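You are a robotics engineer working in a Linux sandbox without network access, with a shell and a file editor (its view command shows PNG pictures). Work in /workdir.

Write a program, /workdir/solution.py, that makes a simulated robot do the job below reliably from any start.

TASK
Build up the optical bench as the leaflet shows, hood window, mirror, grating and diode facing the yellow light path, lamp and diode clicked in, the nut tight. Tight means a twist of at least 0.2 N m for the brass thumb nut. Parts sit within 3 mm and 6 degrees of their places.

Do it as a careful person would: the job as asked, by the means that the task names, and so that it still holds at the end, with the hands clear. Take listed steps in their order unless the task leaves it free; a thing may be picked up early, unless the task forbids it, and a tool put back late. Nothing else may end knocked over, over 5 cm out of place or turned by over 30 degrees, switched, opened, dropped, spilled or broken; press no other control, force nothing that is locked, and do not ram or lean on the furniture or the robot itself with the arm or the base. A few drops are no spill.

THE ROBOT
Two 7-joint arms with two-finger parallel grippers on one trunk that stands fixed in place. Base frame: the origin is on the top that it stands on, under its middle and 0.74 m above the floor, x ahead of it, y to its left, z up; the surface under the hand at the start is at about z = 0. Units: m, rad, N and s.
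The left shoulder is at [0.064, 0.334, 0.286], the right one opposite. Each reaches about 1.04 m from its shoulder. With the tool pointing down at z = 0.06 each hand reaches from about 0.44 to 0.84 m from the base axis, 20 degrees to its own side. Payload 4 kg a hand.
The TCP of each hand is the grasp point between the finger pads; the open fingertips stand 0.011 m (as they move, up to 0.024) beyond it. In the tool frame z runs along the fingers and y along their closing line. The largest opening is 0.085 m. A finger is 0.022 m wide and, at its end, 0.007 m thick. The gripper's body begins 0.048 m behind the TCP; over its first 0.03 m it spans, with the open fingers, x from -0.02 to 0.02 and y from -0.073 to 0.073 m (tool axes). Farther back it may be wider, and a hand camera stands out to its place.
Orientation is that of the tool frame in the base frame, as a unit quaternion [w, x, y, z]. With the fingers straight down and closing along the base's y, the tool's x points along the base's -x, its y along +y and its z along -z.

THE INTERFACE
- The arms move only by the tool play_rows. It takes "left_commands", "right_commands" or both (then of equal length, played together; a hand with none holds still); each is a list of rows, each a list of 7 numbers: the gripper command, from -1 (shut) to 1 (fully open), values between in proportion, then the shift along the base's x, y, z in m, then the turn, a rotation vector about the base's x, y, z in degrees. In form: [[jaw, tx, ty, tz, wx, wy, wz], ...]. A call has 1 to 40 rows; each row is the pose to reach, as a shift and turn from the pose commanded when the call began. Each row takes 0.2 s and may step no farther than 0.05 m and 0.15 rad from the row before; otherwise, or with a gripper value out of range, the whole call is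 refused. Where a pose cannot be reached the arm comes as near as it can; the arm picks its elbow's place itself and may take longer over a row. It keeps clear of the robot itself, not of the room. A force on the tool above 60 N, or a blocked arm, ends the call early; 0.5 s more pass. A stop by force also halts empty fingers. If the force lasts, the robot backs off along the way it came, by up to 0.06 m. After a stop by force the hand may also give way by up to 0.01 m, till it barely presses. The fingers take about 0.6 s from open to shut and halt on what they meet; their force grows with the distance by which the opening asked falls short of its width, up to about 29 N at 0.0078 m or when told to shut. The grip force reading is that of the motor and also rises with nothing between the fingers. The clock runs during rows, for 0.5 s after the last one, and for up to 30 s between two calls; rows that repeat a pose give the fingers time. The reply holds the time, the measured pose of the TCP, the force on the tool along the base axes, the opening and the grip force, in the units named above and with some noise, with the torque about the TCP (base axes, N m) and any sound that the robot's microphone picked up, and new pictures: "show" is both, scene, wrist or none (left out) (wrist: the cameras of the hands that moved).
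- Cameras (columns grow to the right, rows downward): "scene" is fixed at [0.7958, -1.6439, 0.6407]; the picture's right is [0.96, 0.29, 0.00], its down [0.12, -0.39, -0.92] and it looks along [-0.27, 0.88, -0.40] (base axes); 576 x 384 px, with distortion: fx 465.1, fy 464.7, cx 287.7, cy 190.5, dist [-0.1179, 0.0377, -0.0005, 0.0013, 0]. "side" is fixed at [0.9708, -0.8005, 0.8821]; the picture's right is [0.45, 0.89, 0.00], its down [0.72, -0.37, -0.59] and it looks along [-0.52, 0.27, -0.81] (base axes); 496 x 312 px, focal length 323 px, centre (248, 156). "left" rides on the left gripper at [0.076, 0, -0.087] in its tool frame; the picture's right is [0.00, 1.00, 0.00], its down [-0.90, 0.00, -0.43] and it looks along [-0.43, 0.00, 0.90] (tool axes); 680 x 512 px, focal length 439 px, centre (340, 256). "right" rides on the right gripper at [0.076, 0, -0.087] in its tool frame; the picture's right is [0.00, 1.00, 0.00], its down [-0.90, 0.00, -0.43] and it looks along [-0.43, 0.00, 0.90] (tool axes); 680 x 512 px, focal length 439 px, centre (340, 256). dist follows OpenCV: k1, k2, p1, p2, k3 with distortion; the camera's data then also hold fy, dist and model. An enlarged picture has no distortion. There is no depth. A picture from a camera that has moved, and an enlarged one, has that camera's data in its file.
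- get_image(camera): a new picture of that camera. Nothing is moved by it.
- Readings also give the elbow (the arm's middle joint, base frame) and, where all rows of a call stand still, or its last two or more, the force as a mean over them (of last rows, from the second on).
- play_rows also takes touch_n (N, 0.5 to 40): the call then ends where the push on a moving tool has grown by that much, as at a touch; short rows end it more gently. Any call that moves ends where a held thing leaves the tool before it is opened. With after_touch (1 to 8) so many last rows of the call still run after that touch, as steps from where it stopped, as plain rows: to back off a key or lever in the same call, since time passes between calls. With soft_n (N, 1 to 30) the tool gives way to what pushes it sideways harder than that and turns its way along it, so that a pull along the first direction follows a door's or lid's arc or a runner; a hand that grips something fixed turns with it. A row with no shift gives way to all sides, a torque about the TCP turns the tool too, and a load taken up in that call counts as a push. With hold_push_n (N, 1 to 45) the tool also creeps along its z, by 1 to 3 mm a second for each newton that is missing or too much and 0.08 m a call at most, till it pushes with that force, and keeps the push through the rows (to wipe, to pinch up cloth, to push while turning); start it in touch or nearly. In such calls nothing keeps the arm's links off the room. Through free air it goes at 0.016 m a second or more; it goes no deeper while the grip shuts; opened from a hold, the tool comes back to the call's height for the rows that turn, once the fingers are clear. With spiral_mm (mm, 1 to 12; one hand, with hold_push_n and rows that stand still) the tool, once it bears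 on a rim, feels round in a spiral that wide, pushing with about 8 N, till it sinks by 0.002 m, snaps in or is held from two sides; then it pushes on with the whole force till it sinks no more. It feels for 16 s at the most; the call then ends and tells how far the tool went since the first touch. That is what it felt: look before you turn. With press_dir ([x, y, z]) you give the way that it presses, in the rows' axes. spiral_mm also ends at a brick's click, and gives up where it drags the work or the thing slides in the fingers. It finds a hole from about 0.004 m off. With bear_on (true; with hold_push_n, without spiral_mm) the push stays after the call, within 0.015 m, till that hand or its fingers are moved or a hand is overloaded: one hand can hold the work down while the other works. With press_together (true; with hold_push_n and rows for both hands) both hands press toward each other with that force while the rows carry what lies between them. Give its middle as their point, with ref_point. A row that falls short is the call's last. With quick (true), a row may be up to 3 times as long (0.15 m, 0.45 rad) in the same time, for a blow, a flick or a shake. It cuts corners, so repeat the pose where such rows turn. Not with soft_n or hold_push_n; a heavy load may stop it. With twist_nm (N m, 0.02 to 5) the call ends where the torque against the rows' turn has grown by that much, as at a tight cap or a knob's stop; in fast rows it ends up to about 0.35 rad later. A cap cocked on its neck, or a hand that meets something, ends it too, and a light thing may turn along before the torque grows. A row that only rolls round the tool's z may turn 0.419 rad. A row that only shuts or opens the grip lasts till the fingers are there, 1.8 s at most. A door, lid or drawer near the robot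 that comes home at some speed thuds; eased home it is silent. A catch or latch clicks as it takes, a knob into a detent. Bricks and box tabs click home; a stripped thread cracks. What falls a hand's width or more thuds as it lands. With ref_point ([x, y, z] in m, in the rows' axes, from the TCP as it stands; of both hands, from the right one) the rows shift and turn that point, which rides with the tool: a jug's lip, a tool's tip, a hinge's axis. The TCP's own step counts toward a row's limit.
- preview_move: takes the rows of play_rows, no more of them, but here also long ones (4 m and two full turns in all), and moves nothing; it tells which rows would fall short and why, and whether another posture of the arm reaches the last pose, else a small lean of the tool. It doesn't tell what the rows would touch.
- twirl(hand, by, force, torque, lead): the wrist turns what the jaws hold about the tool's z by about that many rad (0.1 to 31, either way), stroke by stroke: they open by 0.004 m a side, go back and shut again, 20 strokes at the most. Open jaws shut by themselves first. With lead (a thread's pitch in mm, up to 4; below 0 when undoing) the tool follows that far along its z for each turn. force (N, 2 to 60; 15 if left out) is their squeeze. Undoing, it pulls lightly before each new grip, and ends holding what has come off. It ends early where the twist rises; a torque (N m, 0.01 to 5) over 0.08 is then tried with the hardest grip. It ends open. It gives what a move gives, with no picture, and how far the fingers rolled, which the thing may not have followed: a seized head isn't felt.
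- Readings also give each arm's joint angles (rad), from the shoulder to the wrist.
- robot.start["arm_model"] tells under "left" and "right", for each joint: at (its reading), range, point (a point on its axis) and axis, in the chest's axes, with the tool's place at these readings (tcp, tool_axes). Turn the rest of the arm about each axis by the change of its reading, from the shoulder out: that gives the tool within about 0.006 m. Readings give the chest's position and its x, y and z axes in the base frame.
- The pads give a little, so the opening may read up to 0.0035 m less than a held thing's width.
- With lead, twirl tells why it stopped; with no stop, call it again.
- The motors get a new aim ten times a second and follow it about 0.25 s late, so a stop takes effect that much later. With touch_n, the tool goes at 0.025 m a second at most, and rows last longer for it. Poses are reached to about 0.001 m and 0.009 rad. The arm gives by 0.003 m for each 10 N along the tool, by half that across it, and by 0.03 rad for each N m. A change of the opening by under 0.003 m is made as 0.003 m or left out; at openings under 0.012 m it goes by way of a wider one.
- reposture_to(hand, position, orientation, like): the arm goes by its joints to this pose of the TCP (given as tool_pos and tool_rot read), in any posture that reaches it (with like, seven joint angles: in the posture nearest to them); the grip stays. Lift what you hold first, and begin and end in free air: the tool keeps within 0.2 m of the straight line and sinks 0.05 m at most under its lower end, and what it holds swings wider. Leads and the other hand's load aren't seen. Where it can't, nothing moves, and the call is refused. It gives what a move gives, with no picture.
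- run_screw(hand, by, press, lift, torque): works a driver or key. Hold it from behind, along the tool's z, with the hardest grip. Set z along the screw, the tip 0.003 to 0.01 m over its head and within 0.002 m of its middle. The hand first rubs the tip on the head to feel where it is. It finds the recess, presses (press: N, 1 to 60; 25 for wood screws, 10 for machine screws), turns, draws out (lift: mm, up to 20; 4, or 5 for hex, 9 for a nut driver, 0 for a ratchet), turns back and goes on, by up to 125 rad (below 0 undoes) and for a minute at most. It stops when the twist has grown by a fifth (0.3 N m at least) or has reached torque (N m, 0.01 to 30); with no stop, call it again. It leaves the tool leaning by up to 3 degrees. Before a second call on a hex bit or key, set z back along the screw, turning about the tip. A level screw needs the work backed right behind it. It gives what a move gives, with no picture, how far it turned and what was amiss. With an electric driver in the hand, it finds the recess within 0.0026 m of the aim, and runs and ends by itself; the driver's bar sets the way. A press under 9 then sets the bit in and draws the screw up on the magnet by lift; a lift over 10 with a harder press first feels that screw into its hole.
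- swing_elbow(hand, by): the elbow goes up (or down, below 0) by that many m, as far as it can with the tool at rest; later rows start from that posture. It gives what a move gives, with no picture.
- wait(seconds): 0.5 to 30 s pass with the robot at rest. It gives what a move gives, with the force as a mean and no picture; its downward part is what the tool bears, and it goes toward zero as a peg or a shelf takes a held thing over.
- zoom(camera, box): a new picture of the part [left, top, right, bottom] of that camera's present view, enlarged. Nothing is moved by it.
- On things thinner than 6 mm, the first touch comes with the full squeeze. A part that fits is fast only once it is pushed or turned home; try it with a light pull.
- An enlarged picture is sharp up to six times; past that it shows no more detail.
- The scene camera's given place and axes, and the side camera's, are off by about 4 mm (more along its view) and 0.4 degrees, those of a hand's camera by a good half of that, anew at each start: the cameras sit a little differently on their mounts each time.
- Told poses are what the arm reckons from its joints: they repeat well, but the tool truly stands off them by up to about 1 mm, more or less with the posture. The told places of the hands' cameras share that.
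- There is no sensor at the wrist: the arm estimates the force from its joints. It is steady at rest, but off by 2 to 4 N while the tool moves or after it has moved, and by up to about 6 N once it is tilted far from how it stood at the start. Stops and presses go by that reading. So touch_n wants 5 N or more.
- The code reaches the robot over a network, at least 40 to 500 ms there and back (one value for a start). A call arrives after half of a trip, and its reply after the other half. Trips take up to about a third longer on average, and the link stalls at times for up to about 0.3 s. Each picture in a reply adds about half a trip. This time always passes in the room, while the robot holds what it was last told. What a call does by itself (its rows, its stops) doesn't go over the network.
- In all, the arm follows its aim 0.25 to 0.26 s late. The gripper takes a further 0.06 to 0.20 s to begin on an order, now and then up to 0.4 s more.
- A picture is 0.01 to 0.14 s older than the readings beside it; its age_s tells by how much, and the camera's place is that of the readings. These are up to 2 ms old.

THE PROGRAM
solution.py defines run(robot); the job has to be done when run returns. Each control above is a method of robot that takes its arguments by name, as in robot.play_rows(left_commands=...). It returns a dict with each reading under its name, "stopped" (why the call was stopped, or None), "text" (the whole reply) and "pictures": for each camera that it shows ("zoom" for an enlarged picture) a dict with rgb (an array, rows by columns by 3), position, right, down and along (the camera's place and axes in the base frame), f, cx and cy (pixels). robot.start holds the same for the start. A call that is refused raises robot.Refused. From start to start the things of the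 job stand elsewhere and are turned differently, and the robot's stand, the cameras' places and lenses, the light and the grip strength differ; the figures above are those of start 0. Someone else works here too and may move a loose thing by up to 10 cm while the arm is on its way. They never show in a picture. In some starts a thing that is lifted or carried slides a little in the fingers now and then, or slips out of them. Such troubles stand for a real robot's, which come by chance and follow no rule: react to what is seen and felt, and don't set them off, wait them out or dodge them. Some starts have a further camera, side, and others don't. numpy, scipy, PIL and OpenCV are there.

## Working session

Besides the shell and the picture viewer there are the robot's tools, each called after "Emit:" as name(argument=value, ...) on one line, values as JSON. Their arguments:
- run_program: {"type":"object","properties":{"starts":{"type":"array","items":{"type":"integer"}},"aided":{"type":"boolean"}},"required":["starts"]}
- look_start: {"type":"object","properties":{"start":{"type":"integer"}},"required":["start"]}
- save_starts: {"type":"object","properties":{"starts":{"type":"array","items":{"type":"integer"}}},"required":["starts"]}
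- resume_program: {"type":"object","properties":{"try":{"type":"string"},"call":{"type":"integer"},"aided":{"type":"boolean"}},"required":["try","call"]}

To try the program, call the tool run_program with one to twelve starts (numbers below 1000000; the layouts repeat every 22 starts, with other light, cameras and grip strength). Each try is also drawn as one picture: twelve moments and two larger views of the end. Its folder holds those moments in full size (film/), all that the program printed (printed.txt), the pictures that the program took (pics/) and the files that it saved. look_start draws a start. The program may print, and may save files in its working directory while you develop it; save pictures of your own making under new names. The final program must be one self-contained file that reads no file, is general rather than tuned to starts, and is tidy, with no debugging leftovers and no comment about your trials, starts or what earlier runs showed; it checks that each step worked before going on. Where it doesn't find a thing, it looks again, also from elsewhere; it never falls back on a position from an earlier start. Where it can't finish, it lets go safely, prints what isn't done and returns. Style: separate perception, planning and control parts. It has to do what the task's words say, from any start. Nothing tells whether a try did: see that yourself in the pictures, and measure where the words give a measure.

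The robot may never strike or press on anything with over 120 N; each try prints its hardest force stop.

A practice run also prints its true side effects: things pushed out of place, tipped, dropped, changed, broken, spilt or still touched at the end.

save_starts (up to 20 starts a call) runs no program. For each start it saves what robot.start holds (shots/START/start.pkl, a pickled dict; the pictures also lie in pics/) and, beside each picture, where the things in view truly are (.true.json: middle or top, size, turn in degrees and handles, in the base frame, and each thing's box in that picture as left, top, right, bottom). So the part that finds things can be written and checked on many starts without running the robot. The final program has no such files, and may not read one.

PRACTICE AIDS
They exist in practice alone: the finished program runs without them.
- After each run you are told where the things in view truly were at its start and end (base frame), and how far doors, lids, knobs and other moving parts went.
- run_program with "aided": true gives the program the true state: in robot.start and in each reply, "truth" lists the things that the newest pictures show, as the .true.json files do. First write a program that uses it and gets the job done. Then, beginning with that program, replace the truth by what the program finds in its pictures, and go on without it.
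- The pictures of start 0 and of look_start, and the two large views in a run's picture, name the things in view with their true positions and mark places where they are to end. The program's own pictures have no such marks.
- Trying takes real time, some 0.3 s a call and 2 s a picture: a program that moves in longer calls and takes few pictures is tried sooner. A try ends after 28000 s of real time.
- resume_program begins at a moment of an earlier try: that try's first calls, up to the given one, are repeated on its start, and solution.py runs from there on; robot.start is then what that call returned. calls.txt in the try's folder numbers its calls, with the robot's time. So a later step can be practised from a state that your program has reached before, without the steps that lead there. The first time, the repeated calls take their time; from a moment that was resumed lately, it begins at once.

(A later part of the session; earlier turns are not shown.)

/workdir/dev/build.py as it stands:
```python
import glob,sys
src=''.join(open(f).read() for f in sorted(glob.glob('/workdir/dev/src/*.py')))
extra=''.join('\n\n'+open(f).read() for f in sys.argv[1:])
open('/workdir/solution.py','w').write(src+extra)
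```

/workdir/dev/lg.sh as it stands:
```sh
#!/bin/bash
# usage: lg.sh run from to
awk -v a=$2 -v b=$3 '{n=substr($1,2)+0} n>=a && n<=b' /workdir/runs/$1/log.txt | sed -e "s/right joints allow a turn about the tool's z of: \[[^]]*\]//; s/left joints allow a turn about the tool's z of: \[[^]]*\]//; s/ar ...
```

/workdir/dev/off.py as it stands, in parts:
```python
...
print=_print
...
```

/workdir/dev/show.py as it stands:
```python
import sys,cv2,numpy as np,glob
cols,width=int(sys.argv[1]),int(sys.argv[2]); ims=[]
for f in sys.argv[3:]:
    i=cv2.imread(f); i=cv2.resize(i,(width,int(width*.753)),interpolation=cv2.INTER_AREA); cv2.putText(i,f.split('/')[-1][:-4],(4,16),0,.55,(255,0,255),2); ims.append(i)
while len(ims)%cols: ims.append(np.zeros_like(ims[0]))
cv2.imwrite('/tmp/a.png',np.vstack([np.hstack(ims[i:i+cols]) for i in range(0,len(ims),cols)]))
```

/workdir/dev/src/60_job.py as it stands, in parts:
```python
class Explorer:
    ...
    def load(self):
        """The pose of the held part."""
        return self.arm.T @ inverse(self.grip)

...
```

```bash
cd /workdir; dev/lg.sh 025_start53 20 215 165
```

```text
[29] find lens ([ 383.5, -545.6,   22.8]), [-0.02,  0.02, -1.  ])) 3.2s
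[29] find mirror ([ 675. , -690.2,   31.2]), [0.02, 0.01, 1.  ])) 1.1s
[29] find grating ([ 595.1, -765.4,   18.3]), [0.02, 0.01, 1.  ])) 1.2s
[29] find diode ([ 763.3, -830.6,   10.3]), [ 0.98,  0.17, -0.14])) 1.1s
[29] find slit ([ 421.3, -425.9,   30.2]), [-0.06,  0.01,  1.  ])) 1.3s
[29] find nut ([ 675.6, -840.3,   11.8]), [-0.78, -0.04,  0.62])) 0.9s
[29] find hood ([ 341.2, -326.5,   43.1]), [-0.  , -0.02,  1.  ])) 4.5s
[29] find cell ([ 740.6, -736.6,   25. ]), [-0., -0.,  1.])) 1.2s
[29] find lamp ([ 442.8, -349. ,   13. ]), [-1.,  0.,  0.])) 0.9s
[29] == advance lamp t73
[29] grasp lamp w26 sp9 cost 5.9 tilt 30/60 0.0s
[30]   grip 35.0 -> 35.2 F [-0.3  0.7 -0.8]
[32]   go q [-0.54  0.64 -0.01  1.93 -0.61  0.9  -0.67] room 0.57 off 0.9 t106
[33]  follow lamp True m0.56 [ 3.  -2.  -0.1] 7.1deg low 0.4 
[33] grasp lamp w26 sp9 cost 5.2 tilt 34/60 0.1s
[36]   move touch=8 off [-0.1 -0.2  0. ] F [ 3.4 -0.7  1. ] w35.2 
[37]   grip 0.0 -> 25.6 F [ 3.2 -0.5  1.4]
[39]  held lamp m0.36 [ 0.  -0.2  0.2] rot [0. 0. 0.]
[39] place lamp ('seat', 'tilt 60') 0.0s
[41]   go q [-1.01  1.06 -0.03  1.48 -1.1   1.22  2.49] room 0.46 off 1.3 t133
[42]  held lamp m0.26 [-8.8  0.4  4.3] rot [-0.4  8.4 -1.6]
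[42]  bench True s0.68 [-3.   0.1 -0.1] -0.36deg z-0.1
[44]  held lamp m0.28 [-13.9   0.8   9.4] rot [-0.  0.  0.]
[44]  bench True s0.50 [0.1 0.2 0. ] 0.11deg z-0.1
[46]  held lamp m0.41 [-10.3   0.1   4.8] rot [-0.8 -4.5 -2.7]
[46]  bench True s0.44 [ 0.2 -0.8 -0.2] 0.30deg z-0.3
[48]  held lamp m0.42 [ 0.   0.3 -7.8] rot [ -1.  -10.1  -3.8]
[48]  bench True s0.48 [-2. -2.  0.] -0.70deg z-0.3
[51]   move touch=8 off [ 0.1  0.1 -0. ] F [ 3.3 -0.8  2.3] w25.6 
[58]   press False went [ 2.5  1.6 -7.1] F [2.2, 1.7, 1.1, 0.4, 2.0, 1.1, 1.0]
[59]   grip 35.0 -> 35.2 F [ 2.8 -1.6  1.8]
[61]  bench True s0.34 [2.4 3.  0.2] -0.02deg z-0.1
[61]  follow lamp False m-0.11 [0. 0. 0.] 0.0deg low 9.9 misfit [-3.   1.2 -5.6] 0.2
[61] == inspect lamp t164
[62]   grip 85.2 -> 85.2 F [ 3.2 -0.3  2.1]
[68]  bench True s0.57 [-0.5  0.6 -0.2] 0.40deg z-0.3
[68]  review lamp True m0.22 [ 1.6  0.1 -1.7] 0.2deg low 8.0 misfit [-4.   2.5 -7.3] 0.0
[68] PRINT Trying again: the lamp does not sit right.
[68] == free_hand t178
[68] == advance lamp t178
[68] grasp lamp w26 sp9 cost 3.6 tilt 0/0 0.3s
[69]   grip 35.0 -> 34.4 F [2.3 1.  1.8]
[70]   go q [-0.48  0.78 -0.    1.31  0.    1.05  0.91] room 0.90 off 1.0 t188
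[71]  follow lamp True m0.19 [-1.1  1.5  0.2] 7.3deg low 7.9 misfit [-4.7  0.8 -7.1] 7.3
[71] grasp lamp w26 sp9 cost 3.0 tilt 7/0 0.4s
[74]   move touch=8 off [ 0.6  0.9 -0.4] F [ 0.   0.1 -0.1] w34.4 
[75]   grip 0.0 -> 0.0 F [ 0.7  1.4 -0.9]
[76]   grip 35.0 -> 34.8 F [ 0.7  1.4 -0.8]
[77] == inspect lamp t203
[78]   grip 85.2 -> 85.2 F [ 1.3  0.2 -0.7]
[84]  bench True s0.56 [0.8 0.6 0.6] 0.20deg z0.3
[84]  review lamp True m0.25 [-4.4  2.3 -3.1] 9.8deg low 5.7 misfit [ -4.3  -4.1 -10.2] 16.0
[84] PRINT Trying again: the fingers did not get hold of the lamp.
[84] == free_hand t215
[84] == advance lamp t215
[84] grasp lamp w26 sp9 cost 4.0 tilt 16/0 0.3s
[85]   grip 35.0 -> 35.6 F [-0.6  1.1  0.3]
[86]   go q [-0.27  0.73  0.03  1.47  0.32  0.92  0.22] room 0.77 off 1.2 t225
[87]  follow lamp True m0.27 [ 3.3 -1.3  0.1] 1.2deg low 5.8 misfit [ -4.9  -0.6 -10. ] 15.3
[87] grasp lamp w26 sp9 cost 4.0 tilt 15/0 0.4s
[88]   go q [-0.29  0.76 -0.01  1.42  0.33  0.97 -1.15] room 0.82 off 0.7 t231
[89]  follow lamp True m0.41 [1.2 0.4 0. ] 12.5deg low 7.2 misfit [ -5.9   0.2 -10. ] 27.3
[89] grasp lamp w26 sp9 cost 3.1 tilt 16/15 0.2s
[92]   move touch=8 off [-0.1  0.  -0.2] F [ 0.   0.4 -1.8] w35.6 
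[93]   grip 0.0 -> 0.0 F [1.9 2.5 1.8]
[94]   grip 35.0 -> 34.8 F [ 0.1  1.  -1.3]
[95] == inspect lamp t246
[96]   grip 85.2 -> 85.2 F [ 0.9 -0.3 -0.3]
[102]  bench True s0.56 [ 2.2 -1.5 -0.6] -0.05deg z-0.3
[102]  review lamp True m0.23 [ 1.1 -4.6  3.9] 18.0deg low 9.2 misfit [-2.6  3.6 -6.1] 16.7
[102] PRINT Trying again: the fingers did not get hold of the lamp.
[102] == free_hand t257
[102] == advance lamp t257
[102] grasp lamp w26 sp9 cost 2.9 tilt 4/15 0.1s
[103]   grip 35.0 -> 34.4 F [ 0.3 -0.2 -0.1]
[104]   go q [-0.45  0.86  0.02  1.15  0.01  1.21 -1.6 ] room 0.78 off 0.6 t265
[105]  follow lamp True m0.35 [-0.1  0.2  0.1] 6.2deg low 9.9 misfit [-2.8  3.4 -6. ] 22.9
[105] grasp lamp w26 sp9 cost 2.2 tilt 6/23 0.2s
[108]   move touch=8 off [-0.  -0.5  0.2] F [1.5 0.4 0.5] w34.4 
[109]   grip 0.0 -> 0.0 F [ 1.2  0.1 -1. ]
[110]   grip 35.0 -> 34.8 F [ 1.7  0.4 -0.2]
[111] == inspect lamp t280
[112]   grip 85.2 -> 85.2 F [-0.2  0.3 -0.2]
[118]  bench True s0.59 [-0.6 -0.6 -0.3] -0.10deg z-0.6
[118]  review lamp True m0.24 [-1.5 -1.4 -0.6] 14.4deg low 8.2 misfit [-0.8  2.8 -6.6] 12.7
[118] PRINT Trying again: the fingers did not get hold of the lamp.
[118] == free_hand t291
[118] == advance lamp t291
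[118] grasp lamp w26 sp9 cost 3.3 tilt 4/15 0.2s
[119]   grip 35.0 -> 34.4 F [-0.1  0.7 -1. ]
[120]   go q [-0.53  0.82 -0.01  1.24 -0.08  1.11 -2.08] room 0.87 off 1.2 t301
[121]  follow lamp True m0.40 [-0.2  0.1  0. ] 10.2deg low 8.5 misfit [-0.8  2.6 -6.6] 17.7
[121] grasp lamp w26 sp9 cost 3.1 tilt 5/15 0.3s
[122]   go q [-0.46  0.86 -0.03  1.15  0.07  1.21  1.52] room 0.78 off 1.0 t314
[123]  follow lamp True m0.34 [-2.3  3.9  0.1] 6.2deg low 8.4 misfit [-2.8 -1.5 -6.6] 15.9
[123] grasp lamp w26 sp9 cost 3.3 tilt 1/15 0.4s
[124]   go q [-0.43  0.79  0.06  1.28 -0.03  1.07 -2.16] room 0.79 off 0.6 t327
[125]  follow lamp True m0.32 [-1.4 -1.  -0. ] 22.5deg low 9.1 misfit [-1.2 -2.1 -6.6] 23.4
[125] grasp lamp w26 sp9 cost 3.1 tilt 8/15 0.3s
[126]   go q [-0.37  0.72  0.02  1.46  0.15  0.9  -1.16] room 0.75 off 0.9 t332
[127]  follow lamp True m0.34 [0.5 2.3 0.1] 6.3deg low 9.5 misfit [-3.4 -2.9 -6.5] 25.3
[127] grasp lamp w26 sp9 cost 3.3 tilt 10/15 0.3s
[128]   go q [-0.41  0.68 -0.04  1.55  0.22  0.8   2.16] room 0.65 off 1.2 t344
[129]  follow lamp True m0.47 [-6.6  2.6  0. ] 6.2deg low 10.6 misfit [-2.1 -9.9 -6.4] 31.5
[129] grasp lamp w26 sp9 cost 2.9 tilt 16/23 0.1s
[130]   go q [-0.47  0.58  0.02  1.78 -0.01  0.5   1.92] room 0.35 off 0.8 t348
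[131]  follow lamp True m0.48 [-0.4  1.1  0.1] 1.1deg low 10.4 misfit [ -2.8 -10.7  -6.4] 30.4
[131] PRINT Trying again: no grip on the lamp bears a close look.
[131] == free_hand t348
[131] == advance lamp t348
[131] grasp lamp w26 sp9 cost 2.3 tilt 15/23 0.0s
[132]   go q [-0.5   0.59 -0.01  1.76 -0.02  0.53  1.94] room 0.38 off 1.1 t351
[133]  follow lamp True m0.45 [-0.1  0.2  0.1] 3.9deg low 11.3 misfit [ -2.9 -11.   -6.3] 34.3
[133] grasp lamp w26 sp9 cost 2.4 tilt 18/23 0.2s
[136]   move touch=8 off [-0.2 -0.4 -0.2] F [-1.4  0.7  1.2] w34.4 
[137]   grip 0.0 -> 0.0 F [0.2 0.6 2.9]
[138]   grip 35.0 -> 34.8 F [1.8 0.3 0.8]
[139] == inspect lamp t366
[140]   grip 85.2 -> 85.2 F [-0.6  0.7  0.1]
[146]  bench True s0.68 [-2.3  0.3 -0.3] -0.18deg z-0.9
[146]  review lamp True m0.30 [ 3.8 -2.6 -1.4] 11.1deg low 8.8 misfit [-2.7 -6.4 -7.7] 30.6
[146] PRINT Trying again: the fingers did not get hold of the lamp.
[146] == free_hand t378
[146] == advance lamp t378
[146] grasp lamp w26 sp9 cost 3.3 tilt 16/15 0.1s
[147]   grip 35.0 -> 35.2 F [ 0.1  0.1 -0.5]
[148]   go q [-0.37  0.6   0.02  1.75  0.22  0.57 -0.68] room 0.42 off 0.7 t391
[149]  follow lamp True m0.41 [ 1.3 -1.9  0. ] 12.9deg low 9.0 misfit [-1.8 -4.2 -7.7] 31.1
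[149] grasp lamp w26 sp9 cost 3.4 tilt 17/15 0.3s
[151]   go q [-0.78  0.65 -0.53  1.79  0.74  0.6  -0.41] room 0.45 off 0.8 t396
[152]  follow lamp True m0.38 [-1.8 -1.   0.1] 9.1deg low 8.7 misfit [-0.  -5.2 -7.6] 29.2
[152] grasp lamp w26 sp9 cost 3.2 tilt 15/15 0.2s
[154]   go q [-0.51  0.59 -0.01  1.76 -0.04  0.53  0.64] room 0.38 off 0.7 t403
[155]  follow lamp True m0.35 [ 0.3 -2.8  0.1] 12.6deg low 8.5 misfit [ 2.2 -3.5 -7.6] 27.5
[155] grasp lamp w26 sp9 cost 3.5 tilt 14/15 0.3s
[156]   go q [-0.61  0.64 -0.02  1.66 -0.2   0.66  1.3 ] room 0.51 off 0.8 t407
[157]  follow lamp True m0.39 [-0.8 -1.5  0.1] 5.3deg low 8.6 misfit [ 3.8 -3.4 -7.5] 27.7
[157] grasp lamp w26 sp9 cost 2.7 tilt 13/15 0.2s
[160]   move touch=8 off [ 0.3  0.4 -0.1] F [ 0.1  0.4 -0.3] w35.2 
[161]   grip 0.0 -> 0.0 F [ 1.5 -1.3  3.3]
[162]   grip 35.0 -> 34.8 F [ 0.6 -0.9  0.9]
[163] == inspect lamp t423
[164]   grip 85.2 -> 85.2 F [ 1.3 -0.2  1.1]
[170]  bench True s0.56 [2.3 1.5 1.2] 0.04deg z0.3
[170]  review lamp True m0.22 [-1.5 -1.8  0.8] 1.4deg low 10.6 misfit [ 6.1 -3.7 -6.6] 26.8
[170] PRINT Trying again: the fingers did not get hold of the lamp.
[170] == free_hand t435
[170] == advance lamp t435
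[170] grasp lamp w26 sp9 cost 3.0 tilt 12/15 0.1s
[171]   grip 35.0 -> 34.4 F [ 2.7 -0.8  1.5]
[172]   go q [-0.63  0.69  0.    1.52 -0.26  0.85 -1.87] room 0.70 off 0.8 t448
[173]  follow lamp True m0.37 [-1.3 -4.3 -0.1] 7.1deg low 10.5 misfit [10.5 -2.5 -6.7] 27.2
[173] grasp lamp w26 sp9 cost 2.8 tilt 13/23 0.2s
[174]   go q [-0.66  0.83 -0.01  1.25 -0.24  1.14  0.49] room 0.85 off 0.6 t457
[175]  follow lamp True m0.31 [2.7 4.1 0.1] 9.5deg low 12.3 misfit [ 5.6 -2.4 -6.7] 36.0
[175] grasp lamp w26 sp9 cost 3.3 tilt 22/15 0.2s
[176]   go q [-0.75  0.69 -0.01  1.62 -0.51  0.78  1.2 ] room 0.63 off 0.8 t462
[177]  follow lamp True m0.39 [-2.4  0.2  0.1] 1.8deg low 12.6 misfit [ 6.7 -4.5 -6.6] 36.9
[177] grasp lamp w26 sp9 cost 2.7 tilt 23/15 0.2s
[180]   move touch=8 off [-0.6  0.6 -0. ] F [ 1.2  0.7 -0.2] w34.4 
[181]   grip 0.0 -> 0.0 F [ 1.  -0.1  1.9]
[182]   grip 35.0 -> 34.8 F [ 2.  -0.7  1.1]
[183] == inspect lamp t476
[184]   grip 85.2 -> 85.2 F [2.  0.  0.4]
[190]  bench True s0.65 [0.  1.  0.6] 0.17deg z0.9
[190]  review lamp True m0.31 [-1.8  1.1 -3.1] 10.2deg low 11.2 misfit [ 6.8 -6.6 -9.7] 41.4
[190] PRINT Trying again: the fingers did not get hold of the lamp.
[190] == free_hand t488
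[190] == advance lamp t488
[190] grasp lamp w26 sp9 cost 4.6 tilt 41/0 0.2s
[191]   grip 35.0 -> 34.4 F [ 1.5  0.6 -1.2]
[193]   go q [-0.88  0.65  0.03  2.09 -1.61  0.61  2.24] room 0.41 off 1.0 t502
[194]  follow lamp True m0.40 [-1.3  0.9  0. ] 12.3deg low 12.8 misfit [ 6.6 -8.2 -9.7] 49.8
[194] grasp lamp w26 sp9 cost 3.7 tilt 22/30 0.2s
[196]   go q [-0.71  0.62  0.    1.76 -0.58  0.61  0.87] room 0.46 off 1.1 t509
[197]  follow lamp True m0.28 [ 2.8 -0.2  0.1] 8.6deg low 11.4 misfit [ 5.3 -5.7 -9.6] 41.8
[197] grasp lamp w26 sp9 cost 4.6 tilt 15/30 0.3s
[198]   go q [-0.65  0.7   0.    1.53 -0.33  0.84  0.62] room 0.69 off 0.7 t513
[199]  follow lamp True m0.28 [ 2.1 -0.5  0.1] 10.0deg low 9.3 misfit [ 4.6 -3.7 -9.5] 32.8
[199] grasp lamp w26 sp6 cost 6.4 tilt 19/15 0.6s
[200]   grip 38.5 -> 38.4 F [ 0.6 -1.4  0.9]
[201]   grip 31.5 -> 31.6 F [ 0.6 -1.5  1. ]
[202]   go q [-0.69  0.65 -0.02  1.69 -0.43  0.67 -2.27] room 0.52 off 0.9 t527
[203]  follow lamp True m0.35 [-2.6 -4.  -0.1] 11.3deg low 7.5 misfit [ 9.4 -3.7 -9.6] 22.6
[203] grasp lamp w26 sp9 cost 3.2 tilt 16/15 0.3s
[204]   grip 42.0 -> 42.4 F [1.1 0.  0.4]
[205]   grip 35.0 -> 34.4 F [ 1.1 -0.1  0.5]
[206]   go q [-0.69  0.71 -0.01  1.51 -0.34  0.88  0.06] room 0.73 off 0.7 t540
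[207]  follow lamp True m0.38 [3.8 1.1 0. ] 16.3deg low 9.9 misfit [ 6.4 -1.1 -9.6] 35.4
[207] grasp lamp w26 sp9 cost 4.3 tilt 10/30 0.3s
[208]   go q [-0.61  0.81 -0.01  1.27 -0.17  1.1   0.76] room 0.89 off 0.9 t544
[209]  follow lamp True m0.30 [-1.6  1.7  0.1] 4.7deg low 9.2 misfit [ 5.9 -3.4 -9.5] 32.0
[209] PRINT Trying again: no grip on the lamp bears a close look.
[209] == free_hand t544
[209] == advance lamp t544
[209] grasp lamp w26 sp9 cost 4.5 tilt 32/0 0.2s
[211]   go q [-0.84  0.68  0.02  1.78 -0.9   0.71 -1.18] room 0.56 off 1.0 t555
[212]  follow lamp False m-0.08 [0. 0. 0.] 0.0deg low 9.2 misfit [ 5.9 -3.4 -9.5] 32.0
[212] PRINT Trying again: the lamp is not where it was.
[212] == free_hand t555
[212] == advance lamp t555
[212] == search lamp t555
[213]   grip 85.2 -> 84.8 F [2.5 1.1 1.2]
```

```bash
cd /workdir && for s in 68 69 73 52 57 60 53; do echo "== $s"; grep "rolled" runs/025_start$s/log.txt | cut -c1-140; done; grep -c "stroke " runs/025_start81/log.txt; grep "stroke " runs/025_start81/log.txt | tail -12 | cut -c1-120; grep -B12 -A3 "REFUSED play" runs/025_start81/log.txt | cut -c1-170
```

```text
== 68
[414]   TEXT fingers rolled: 17.104 | strokes: 6
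[415]   TEXT fingers rolled: 15.533 | strokes: 6
[416]   TEXT fingers rolled: 15.708 | strokes: 6
[417]   TEXT fingers rolled: 15.708 | strokes: 6
[418]   TEXT fingers rolled: 15.708 | strokes: 6
[419]   TEXT fingers rolled: 15.708 | strokes: 6
[477]   TEXT fingers rolled: 17.279 | strokes: 6
[478]   TEXT fingers rolled: 15.708 | strokes: 6
[479]   TEXT fingers rolled: 9.425 | strokes: 7
[480]   TEXT fingers rolled: 9.442 | strokes: 8 | stopped: it turns too hard, or the strokes slip, at about 0.51 N m
[481]   TEXT fingers rolled: 3.997 | strokes: 4
[482]   TEXT fingers rolled: 0.14 | strokes: 2 | stopped: it turns too hard, or the strokes slip, at about 0.30 N m
== 69
[317]   TEXT fingers rolled: 17.977 | strokes: 6
[318]   TEXT fingers rolled: 15.708 | strokes: 6
[319]   TEXT fingers rolled: 4.52 | strokes: 6 | stopped: it turns too hard, or the strokes slip, at about 0.49 N m
[320]   TEXT fingers rolled: 3.997 | strokes: 3
[321]   TEXT fingers rolled: 0.297 | strokes: 2 | stopped: it turns too hard, or the strokes slip, at about 0.35 N m
== 73
[484]   TEXT fingers rolled: 17.628 | strokes: 6
[485]   TEXT fingers rolled: 15.708 | strokes: 6
[486]   TEXT fingers rolled: 4.939 | strokes: 5 | stopped: it turns too hard, or the strokes slip, at about 0.38 N m
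[487]   TEXT fingers rolled: 3.526 | strokes: 4 | stopped: the twist at the wrist rose to the torque asked for
[488]   TEXT fingers rolled: 0.122 | strokes: 2 | stopped: it turns too hard, or the strokes slip, at about 0.47 N m
== 52
[374]   TEXT fingers rolled: 17.104 | strokes: 6
[375]   TEXT fingers rolled: 15.708 | strokes: 6
[376]   TEXT fingers rolled: 5.533 | strokes: 6 | stopped: it turns too hard, or the strokes slip, at about 0.43 N m
[377]   TEXT fingers rolled: 0.506 | strokes: 2 | stopped: the twist at the wrist rose to the torque asked for
[378]   TEXT fingers rolled: 0.035 | strokes: 2 | stopped: it turns too hard, or the strokes slip, at about 0.40 N m
== 57
[447]   TEXT fingers rolled: 16.755 | strokes: 6
[448]   TEXT fingers rolled: 15.708 | strokes: 6
[449]   TEXT fingers rolled: 5.969 | strokes: 6 | stopped: it turns too hard, or the strokes slip, at about 0.44 N m
[450]   TEXT fingers rolled: 0.017 | strokes: 2 | stopped: the twist at the wrist rose to the torque asked for
[451]   TEXT fingers rolled: 0.14 | strokes: 2 | stopped: it turns too hard, or the strokes slip, at about 0.45 N m
== 60
[282]   TEXT fingers rolled: 17.977 | strokes: 6
[283]   TEXT fingers rolled: 12.741 | strokes: 5
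[284]   TEXT fingers rolled: 7.522 | strokes: 7 | stopped: it turns too hard, or the strokes slip, at about 0.60 N m
[285]   TEXT fingers rolled: 0.017 | strokes: 2 | stopped: the twist at the wrist rose to the torque asked for
[286]   TEXT fingers rolled: 0.628 | strokes: 3 | stopped: it turns too hard, or the strokes slip, at about 0.55 N m
== 53
[1049]   TEXT fingers rolled: 14.137 | strokes: 6
[1050]   TEXT fingers rolled: 15.708 | strokes: 6
[1051]   TEXT fingers rolled: 8.552 | strokes: 7 | stopped: it turns too hard, or the strokes slip, at about 0.44 N m
[1052]   TEXT fingers rolled: 0.0 | strokes: 0 | stopped: the jaws are shut, and hold nothing
[1053]   TEXT fingers rolled: 0.0 | strokes: 0 | stopped: the jaws are shut, and hold nothing
[1069]   TEXT fingers rolled: 1.693 | strokes: 7 | stopped: it turns too hard, or the strokes slip, at about 0.56 N m
[1070]   TEXT fingers rolled: 0.367 | strokes: 2 | stopped: the twist at the wrist rose to the torque asked for
[1071]   TEXT fingers rolled: 0.541 | strokes: 2 | stopped: it turns too hard, or the strokes slip, at about 0.35 N m
33
[506]   stroke left 0.01 F [ 0.4 -1.2  3.7] w25.1 ['[0.03, 0.27, 0.17]'] 
[510]   stroke left 0.01 F [ 0.6 -0.4  0.6] w25.1 ['[0.12, -0.13, 0.12]'] 
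[514]   stroke left 0.01 F [-0.7 -1.3  0.6] w25.7 ['[0.02, 0.02, 0.18]'] 
[518]   stroke left 0.65 F [ 1.3 -1.2 -0.9] w25.1 ['[0.38, 0.29, -0.21]'] stopped in row 11 (right hand): the torque gre
[522]   stroke left 0.01 F [ 0.9 -2.   0.9] w25.1 ['[0.29, -0.12, 0.47]'] stopped in row 16 (right hand): the torque gre
[526]   stroke left 0.01 F [-0.1 -0.4 -0.5] w25.1 ['[0.08, 0.15, 0.61]'] 
[530]   stroke left 0.01 F [ 0.1 -0.7  0. ] w25.1 ['[0.22, 0.01, 0.49]'] 
[534]   stroke left 1.57 F [ 0.4  0.1 -0.2] w25.1 ['[-0.13, 0.34, -0.15]'] stopped in row 2 (right hand): the torque gre
[538]   stroke left 0.01 F [ 0.   0.1 -0.3] w25.1 ['[0.14, -0.16, 0.46]'] 
[542]   stroke left 0.40 F [0.6 0.7 0.5] w25.7 ['[0.05, 0.28, 0.23]'] stopped in row 14 (right hand): the torque grew by
[546]   stroke left 1.50 F [1.6 2.8 0.4] w25.1 ['[-0.19, 0.18, 0.05]'] stopped in row 3 (right hand): the torque grew by
[550]   stroke left 1.50 F [0.2 1.8 1.7] w25.1 ['[0.09, -0.1, 0.06]'] stopped in row 3 (right hand): the torque grew by 
[97] grasp hood w45 sp9 cost 7.9 tilt 42/60 0.2s
[98]   grip 54.3 -> 54.5 F [1.7 0.9 0.8]
[99]   go q [ 1.3   1.08 -0.01  1.05  0.01  1.74  0.34] room 0.25 off 1.3 t245
[100]  follow hood True m0.89 [ 0.1 -0.4  0.2] 0.3deg low -0.4 
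[100] grasp hood w45 sp9 cost 7.2 tilt 42/60 0.2s
[102]   move touch=10 off [ 0.4  0.1 -0. ] F [1.7 4.9 0.3] w54.5 
[103]   move touch=8 off [-0.4  0.5 -0.2] F [0.9 3.6 0.7] w54.5 
[104]   grip 0.0 -> 44.6 F [1.4 3.6 0.8]
[106]  held hood m0.88 [-0.3  0.2 -0.3] rot [-0. -0.  0.]
[106] place hood ('rest [0. 0. 1.] at [  42.6 -651.     0. ]', 'tilt 60') 0.8s
[107] REFUSED reposture_to it found no way there; nothing moved
[109]   TEXT right hand out of reach, approached as far as the arm can: row 13 (row 13: the arm would meet the other arm; short by 0.007 m and 0.017 rad) | right joints a
[109] REFUSED play_rows row 1 steps farther than a row can; nothing moved
[109] PRINT Trying again: the robot refused play_rows: row 1 steps farther than a row can; nothing moved.
[109] == free_hand t266
[112]   go q [ 1.26  0.91 -0.04  1.46  0.14  1.41  0.45] room 0.58 off 0.6 t270
```

```bash
cd /workdir && ls runs/025_start53/dbg | head -30; head -22 runs/025_start53/log.txt | cut -c1-150; cd runs/025_start53/dbg && python3 /workdir/dev/show.py 3 600 033_follow_lamp.jpg 039_held.jpg 042_held.jpg 044_held.jpg 048_held.jpg 061_follow_lamp.jpg 068_review0.jpg 068_review1.jpg 071_follow_lamp.jpg
```

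```text
033_follow_lamp.jpg
039_held.jpg
042_held.jpg
044_held.jpg
046_held.jpg
048_held.jpg
061_follow_lamp.jpg
068_review0.jpg
068_review1.jpg
068_review2.jpg
071_follow_lamp.jpg
084_review0.jpg
084_review1.jpg
084_review2.jpg
087_follow_lamp.jpg
089_follow_lamp.jpg
1003_held.jpg
1007_held.jpg
1010_follow_cell.jpg
1014_follow_nut.jpg
1017_follow_nut.jpg
1019_follow_nut.jpg
1025_held.jpg
1028_held.jpg
102_review0.jpg
102_review1.jpg
102_review2.jpg
1030_held.jpg
1034_held.jpg
1036_held.jpg
[29] find lens (array([ 383.5, -545.6,   22.8]), array([-0.02,  0.02, -1.  ])) 3.2s
[29] find mirror (array([ 675. , -690.2,   31.2]), array([0.02, 0.01, 1.  ])) 1.1s
[29] find grating (array([ 595.1, -765.4,   18.3]), array([0.02, 0.01, 1.  ])) 1.2s
[29] find diode (array([ 763.3, -830.6,   10.3]), array([ 0.98,  0.17, -0.14])) 1.1s
[29] find slit (array([ 421.3, -425.9,   30.2]), array([-0.06,  0.01,  1.  ])) 1.3s
[29] find nut (array([ 675.6, -840.3,   11.8]), array([-0.78, -0.04,  0.62])) 0.9s
[29] find hood (array([ 341.2, -326.5,   43.1]), array([-0.  , -0.02,  1.  ])) 4.5s
[29] find cell (array([ 740.6, -736.6,   25. ]), array([-0., -0.,  1.])) 1.2s
[29] find lamp (array([ 442.8, -349. ,   13. ]), array([-1.,  0.,  0.])) 0.9s
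[29] == advance lamp t73
[29] grasp lamp w26 sp9 cost 5.9 tilt 30/60 0.0s
[30]   grip 35.0 -> 35.2 F [-0.3  0.7 -0.8]
[32]   go q [-0.54  0.64 -0.01  1.93 -0.61  0.9  -0.67] room 0.57 off 0.9 t106
[33]  follow lamp True m0.56 [ 3.  -2.  -0.1] 7.1deg low 0.4 
[33] grasp lamp w26 sp9 cost 5.2 tilt 34/60 0.1s
[35]   move touch=10 off [ 0.6  0.3 -0.1] F [ 2.3 -1.1 -0.2] w35.2 
[36]   move touch=8 off [-0.1 -0.2  0. ] F [ 3.4 -0.7  1. ] w35.2 
[37]   grip 0.0 -> 25.6 F [ 3.2 -0.5  1.4]
[39]  held lamp m0.36 [ 0.  -0.2  0.2] rot [0. 0. 0.]
[39] place lamp ('seat', 'tilt 60') 0.0s
[41]   go q [-1.01  1.06 -0.03  1.48 -1.1   1.22  2.49] room 0.46 off 1.3 t133
[42]  held lamp m0.26 [-8.8  0.4  4.3] rot [-0.4  8.4 -1.6]
```

View /tmp/a.png

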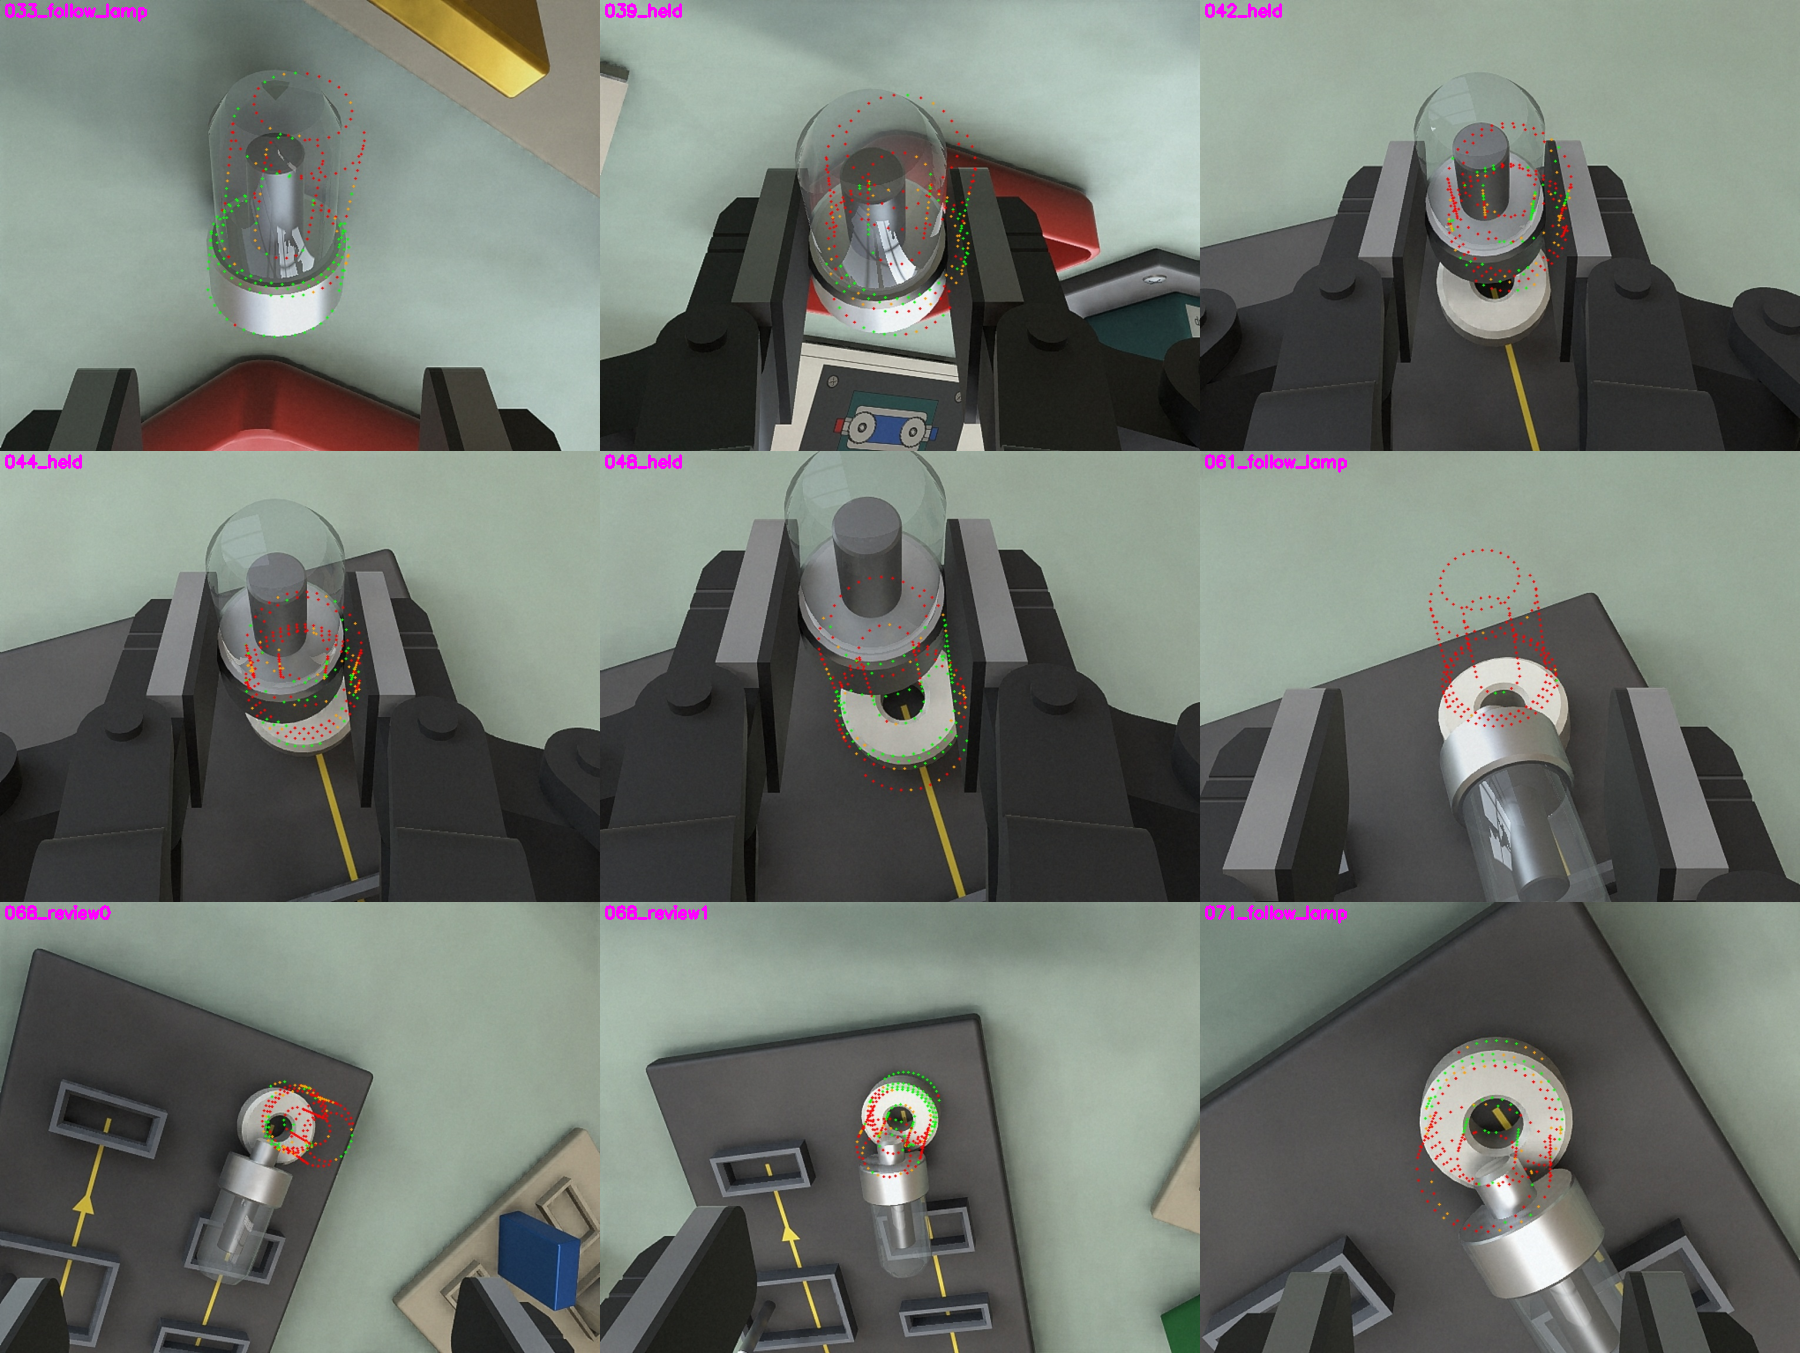

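```bash
cd /workdir && cat dev/off.py | head -30; python3 dev/build.py; cat > /tmp/cal.py <<'EOF'
import pickle,glob,os,numpy as np
from scipy.spatial.transform import Rotation
np.set_printoptions(precision=2,suppress=True,linewidth=200)
for r in sorted(glob.glob('/workdir/runs/0*/state')):
    fs=sorted(os.listdir(r),key=lambda f:int(f[:-4]))
    if len(fs)<30: continue
    d=pickle.load(open(r+'/'+fs[0],'rb')); c=d['camera']
    print(r.split('/')[3],d['side'][0],c['error'][:3,3]*1e3,np.degrees(Rotation.from_matrix(c['error'][:3,:3]).as_rotvec()),'bz %.1f'%(d['bench'][2,3]*1e3),'f %.0f'%c['f'])
EOF
python3 /tmp/cal.py | tail -42
```

```text
exec(open('/workdir/dev/data.py').read())
exec(open('/workdir/dev/log.py').read().replace("_LOG=None","_LOG=sys.stdout").replace("os.makedirs('dbg',exist_ok=True); cv2.imwrite('dbg/","os.makedirs('/tmp/dbg',exist_ok=True); cv2.imwrite('/tmp/dbg/"))
_dump=lambda *a,**k:None
print=_print
def relief_map(sc,marks=(),k=5,out='/tmp/a.png'):
    rel=sc.relief; h=rel.heights
    im=cv2.applyColorMap(np.uint8(np.clip(np.sqrt(h/0.29),0,1)*255),cv2.COLORMAP_TURBO); im[h==0]=(235,235,235); im[(h==0)&(rel.table>0)]=(200,230,200); im[rel.walls==0]=(0,0,60)
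    im=cv2.resize(im,None,fx=k,fy=k,interpolation=cv2.INTER_NEAREST)
    px=lambda P:(((P[...,:2]-rel.origin[:2])/rel.CELL+.5)*k)[...,::-1].round().astype(np.int32)
    for shape,T in sc.things(): cv2.polylines(im,[cv2.convexHull(px(carry(T,shape.corners)))],True,(0,0,0),1)
    for p in marks: cv2.circle(im,tuple(px(np.asarray(p))),4,(255,0,255),-1)
    return im[::-1,::-1]
012_start0 r [-2.48 -2.13  5.39] [-0.13 -0.27 -0.12] bz -0.6 f 439
016_start22 r [ 2.98 -0.55  0.31] [ 0.26 -0.15 -0.03] bz -0.3 f 439
016_start23 r [5.95 0.8  4.71] [-0.01 -0.29 -0.08] bz 1.0 f 439
016_start24 r [ 0.53 -1.   -1.21] [ 0.05 -0.29  0.08] bz -0.2 f 439
016_start25 r [ 1.62 -0.65  0.59] [ 0.02  0.31 -0.04] bz 0.1 f 439
016_start26 r [-1.56 -0.85 -4.27] [-0.11  0.32 -0.1 ] bz 0.1 f 439
016_start27 r [ 1.67  2.59 -1.34] [-0.02 -0.03  0.19] bz -0.5 f 439
016_start28 r [-2.41 -1.52 -2.32] [-0.45  0.14  0.03] bz -0.4 f 439
016_start29 r [ 0.62 -1.63 -1.69] [-0.38  0.02 -0.02] bz 0.3 f 439
017_start30 r [ 1.95 -2.87  4.61] [-0.1  -0.41  0.05] bz -0.6 f 439
017_start32 r [ 0.08 -0.49  1.96] [ 0.14  0.21 -0.25] bz 0.2 f 439
017_start35 l [ 1.1  -0.16  3.15] [-0.22  0.11  0.13] bz -0.2 f 439
017_start37 r [-1.73 -4.51  5.1 ] [ 0.1   0.29 -0.17] bz -1.1 f 439
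017_start38 l [ 1.6  -2.23  0.72] [-0.18  0.17  0.07] bz -0.7 f 439
017_start46 r [-1.72 -2.72  0.71] [ 0.01 -0.08 -0.09] bz -0.3 f 439
017_start47 r [ 0.96 -0.77  0.68] [ 0.1  -0.12  0.08] bz -0.2 f 439
017_start51 r [-3.43  0.88 -0.27] [-0.01 -0.02  0.27] bz 0.1 f 439
018_start31 r [0.57 2.02 0.42] [ 0.07  0.16 -0.05] bz -0.3 f 439
018_start33 r [ 1.45 -3.3   1.52] [-0.26  0.01  0.3 ] bz -0.2 f 439
018_start34 r [-0.45 -2.08 -1.22] [-0.08 -0.15 -0.11] bz -0.3 f 439
018_start36 r [ 1.44 -0.47  0.75] [-0.11 -0.21  0.25] bz -0.4 f 439
018_start39 r [-1.09  0.5  -0.12] [ 0.18  0.04 -0.01] bz 0.2 f 439
018_start40 r [ 0.78 -0.66 -2.37] [-0.22  0.18 -0.  ] bz -0.3 f 439
018_start41 r [-0.51  0.11  3.52] [ 0.06 -0.13 -0.45] bz 0.4 f 439
018_start59 r [ 0.29  2.58 -0.82] [-0.11 -0.19  0.05] bz 0.4 f 439
021_start42 r [0.4  0.1  0.29] [-0.07 -0.02 -0.11] bz -0.1 f 439
021_start43 r [-0.51 -1.19  1.74] [-0.01  0.09 -0.03] bz -0.3 f 439
021_start44 r [-1.21  0.2  -0.97] [-0.29 -0.09 -0.11] bz 0.4 f 439
021_start45 r [-3.17  0.52 -1.09] [ 0.01  0.16 -0.02] bz 0.3 f 439
021_start48 r [ 0.43  0.53 -3.19] [-0.24 -0.15  0.05] bz -0.6 f 439
021_start49 r [-0.3  -1.8  -0.67] [ 0.07 -0.19 -0.  ] bz -0.4 f 439
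021_start50 r [1.48 0.99 2.3 ] [ 0.16 -0.18 -0.17] bz 0.1 f 439
021_start54 r [-0.92  0.02  0.62] [-0.27  0.19 -0.33] bz 0.3 f 439
025_start52 r [-0.95  0.66  0.56] [ 0.13 -0.13 -0.16] bz 0.2 f 439
025_start53 r [-4.59  1.9  -0.06] [0.22 0.56 0.02] bz -0.0 f 439
025_start57 l [ 2.83 -1.89  3.69] [-0.28 -0.61  0.05] bz -0.9 f 439
025_start60 l [-3.7  -0.67  0.66] [ 0.23  0.4  -0.06] bz -0.1 f 439
025_start68 r [ 2.39 -0.5   0.39] [ 0.01  0.24 -0.02] bz -0.1 f 439
025_start69 r [-2.16 -3.13  2.42] [0.07 0.06 0.13] bz -0.7 f 439
025_start73 r [ 1.41 -0.39 -0.82] [ 0.1  -0.02  0.13] bz 0.4 f 439
025_start81 r [ 2.41 -0.83 -0.81] [-0.1   0.04  0.04] bz 0.1 f 439
```

```bash
cd /workdir; ls dev dev/src; wc -l dev/src/*.py solution.py; ls runs | tail -20; nproc
```

```text
dev:
build.py
cal
data.py
dims.py
fitbench.py
fitdims.py
fitparts.py
init.pkl
initparts.py
lg.sh
lib.py
log.py
mont.py
mounts.pkl
off.py
old_view.py
ortho.py
replay.py
show.py
src
src_016
src_017
src_018
src_021
x1.py
x2.py
x3.py
x4.py
x5.py
x6.py
x7.py
xkin.py
xlib.py

dev/src:
00_head.py
10_shape.py
20_things.py
22_parts.py
30_view.py
32_bench.py
34_search.py
36_space.py
38_scene.py
40_limb.py
42_grasp.py
44_plan.py
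50_arm.py
60_job.py
   127 dev/src/00_head.py
   213 dev/src/10_shape.py
   191 dev/src/20_things.py
    45 dev/src/22_parts.py
   298 dev/src/30_view.py
    70 dev/src/32_bench.py
   187 dev/src/34_search.py
    69 dev/src/36_space.py
   202 dev/src/38_scene.py
   105 dev/src/40_limb.py
   142 dev/src/42_grasp.py
   352 dev/src/44_plan.py
   103 dev/src/50_arm.py
   509 dev/src/60_job.py
  2613 solution.py
  5226 total
020_start59
021_start42
021_start43
021_start44
021_start45
021_start48
021_start49
021_start50
021_start54
022_start48
023_start48
024_start48
025_start52
025_start53
025_start57
025_start60
025_start68
025_start69
025_start73
025_start81
2
```

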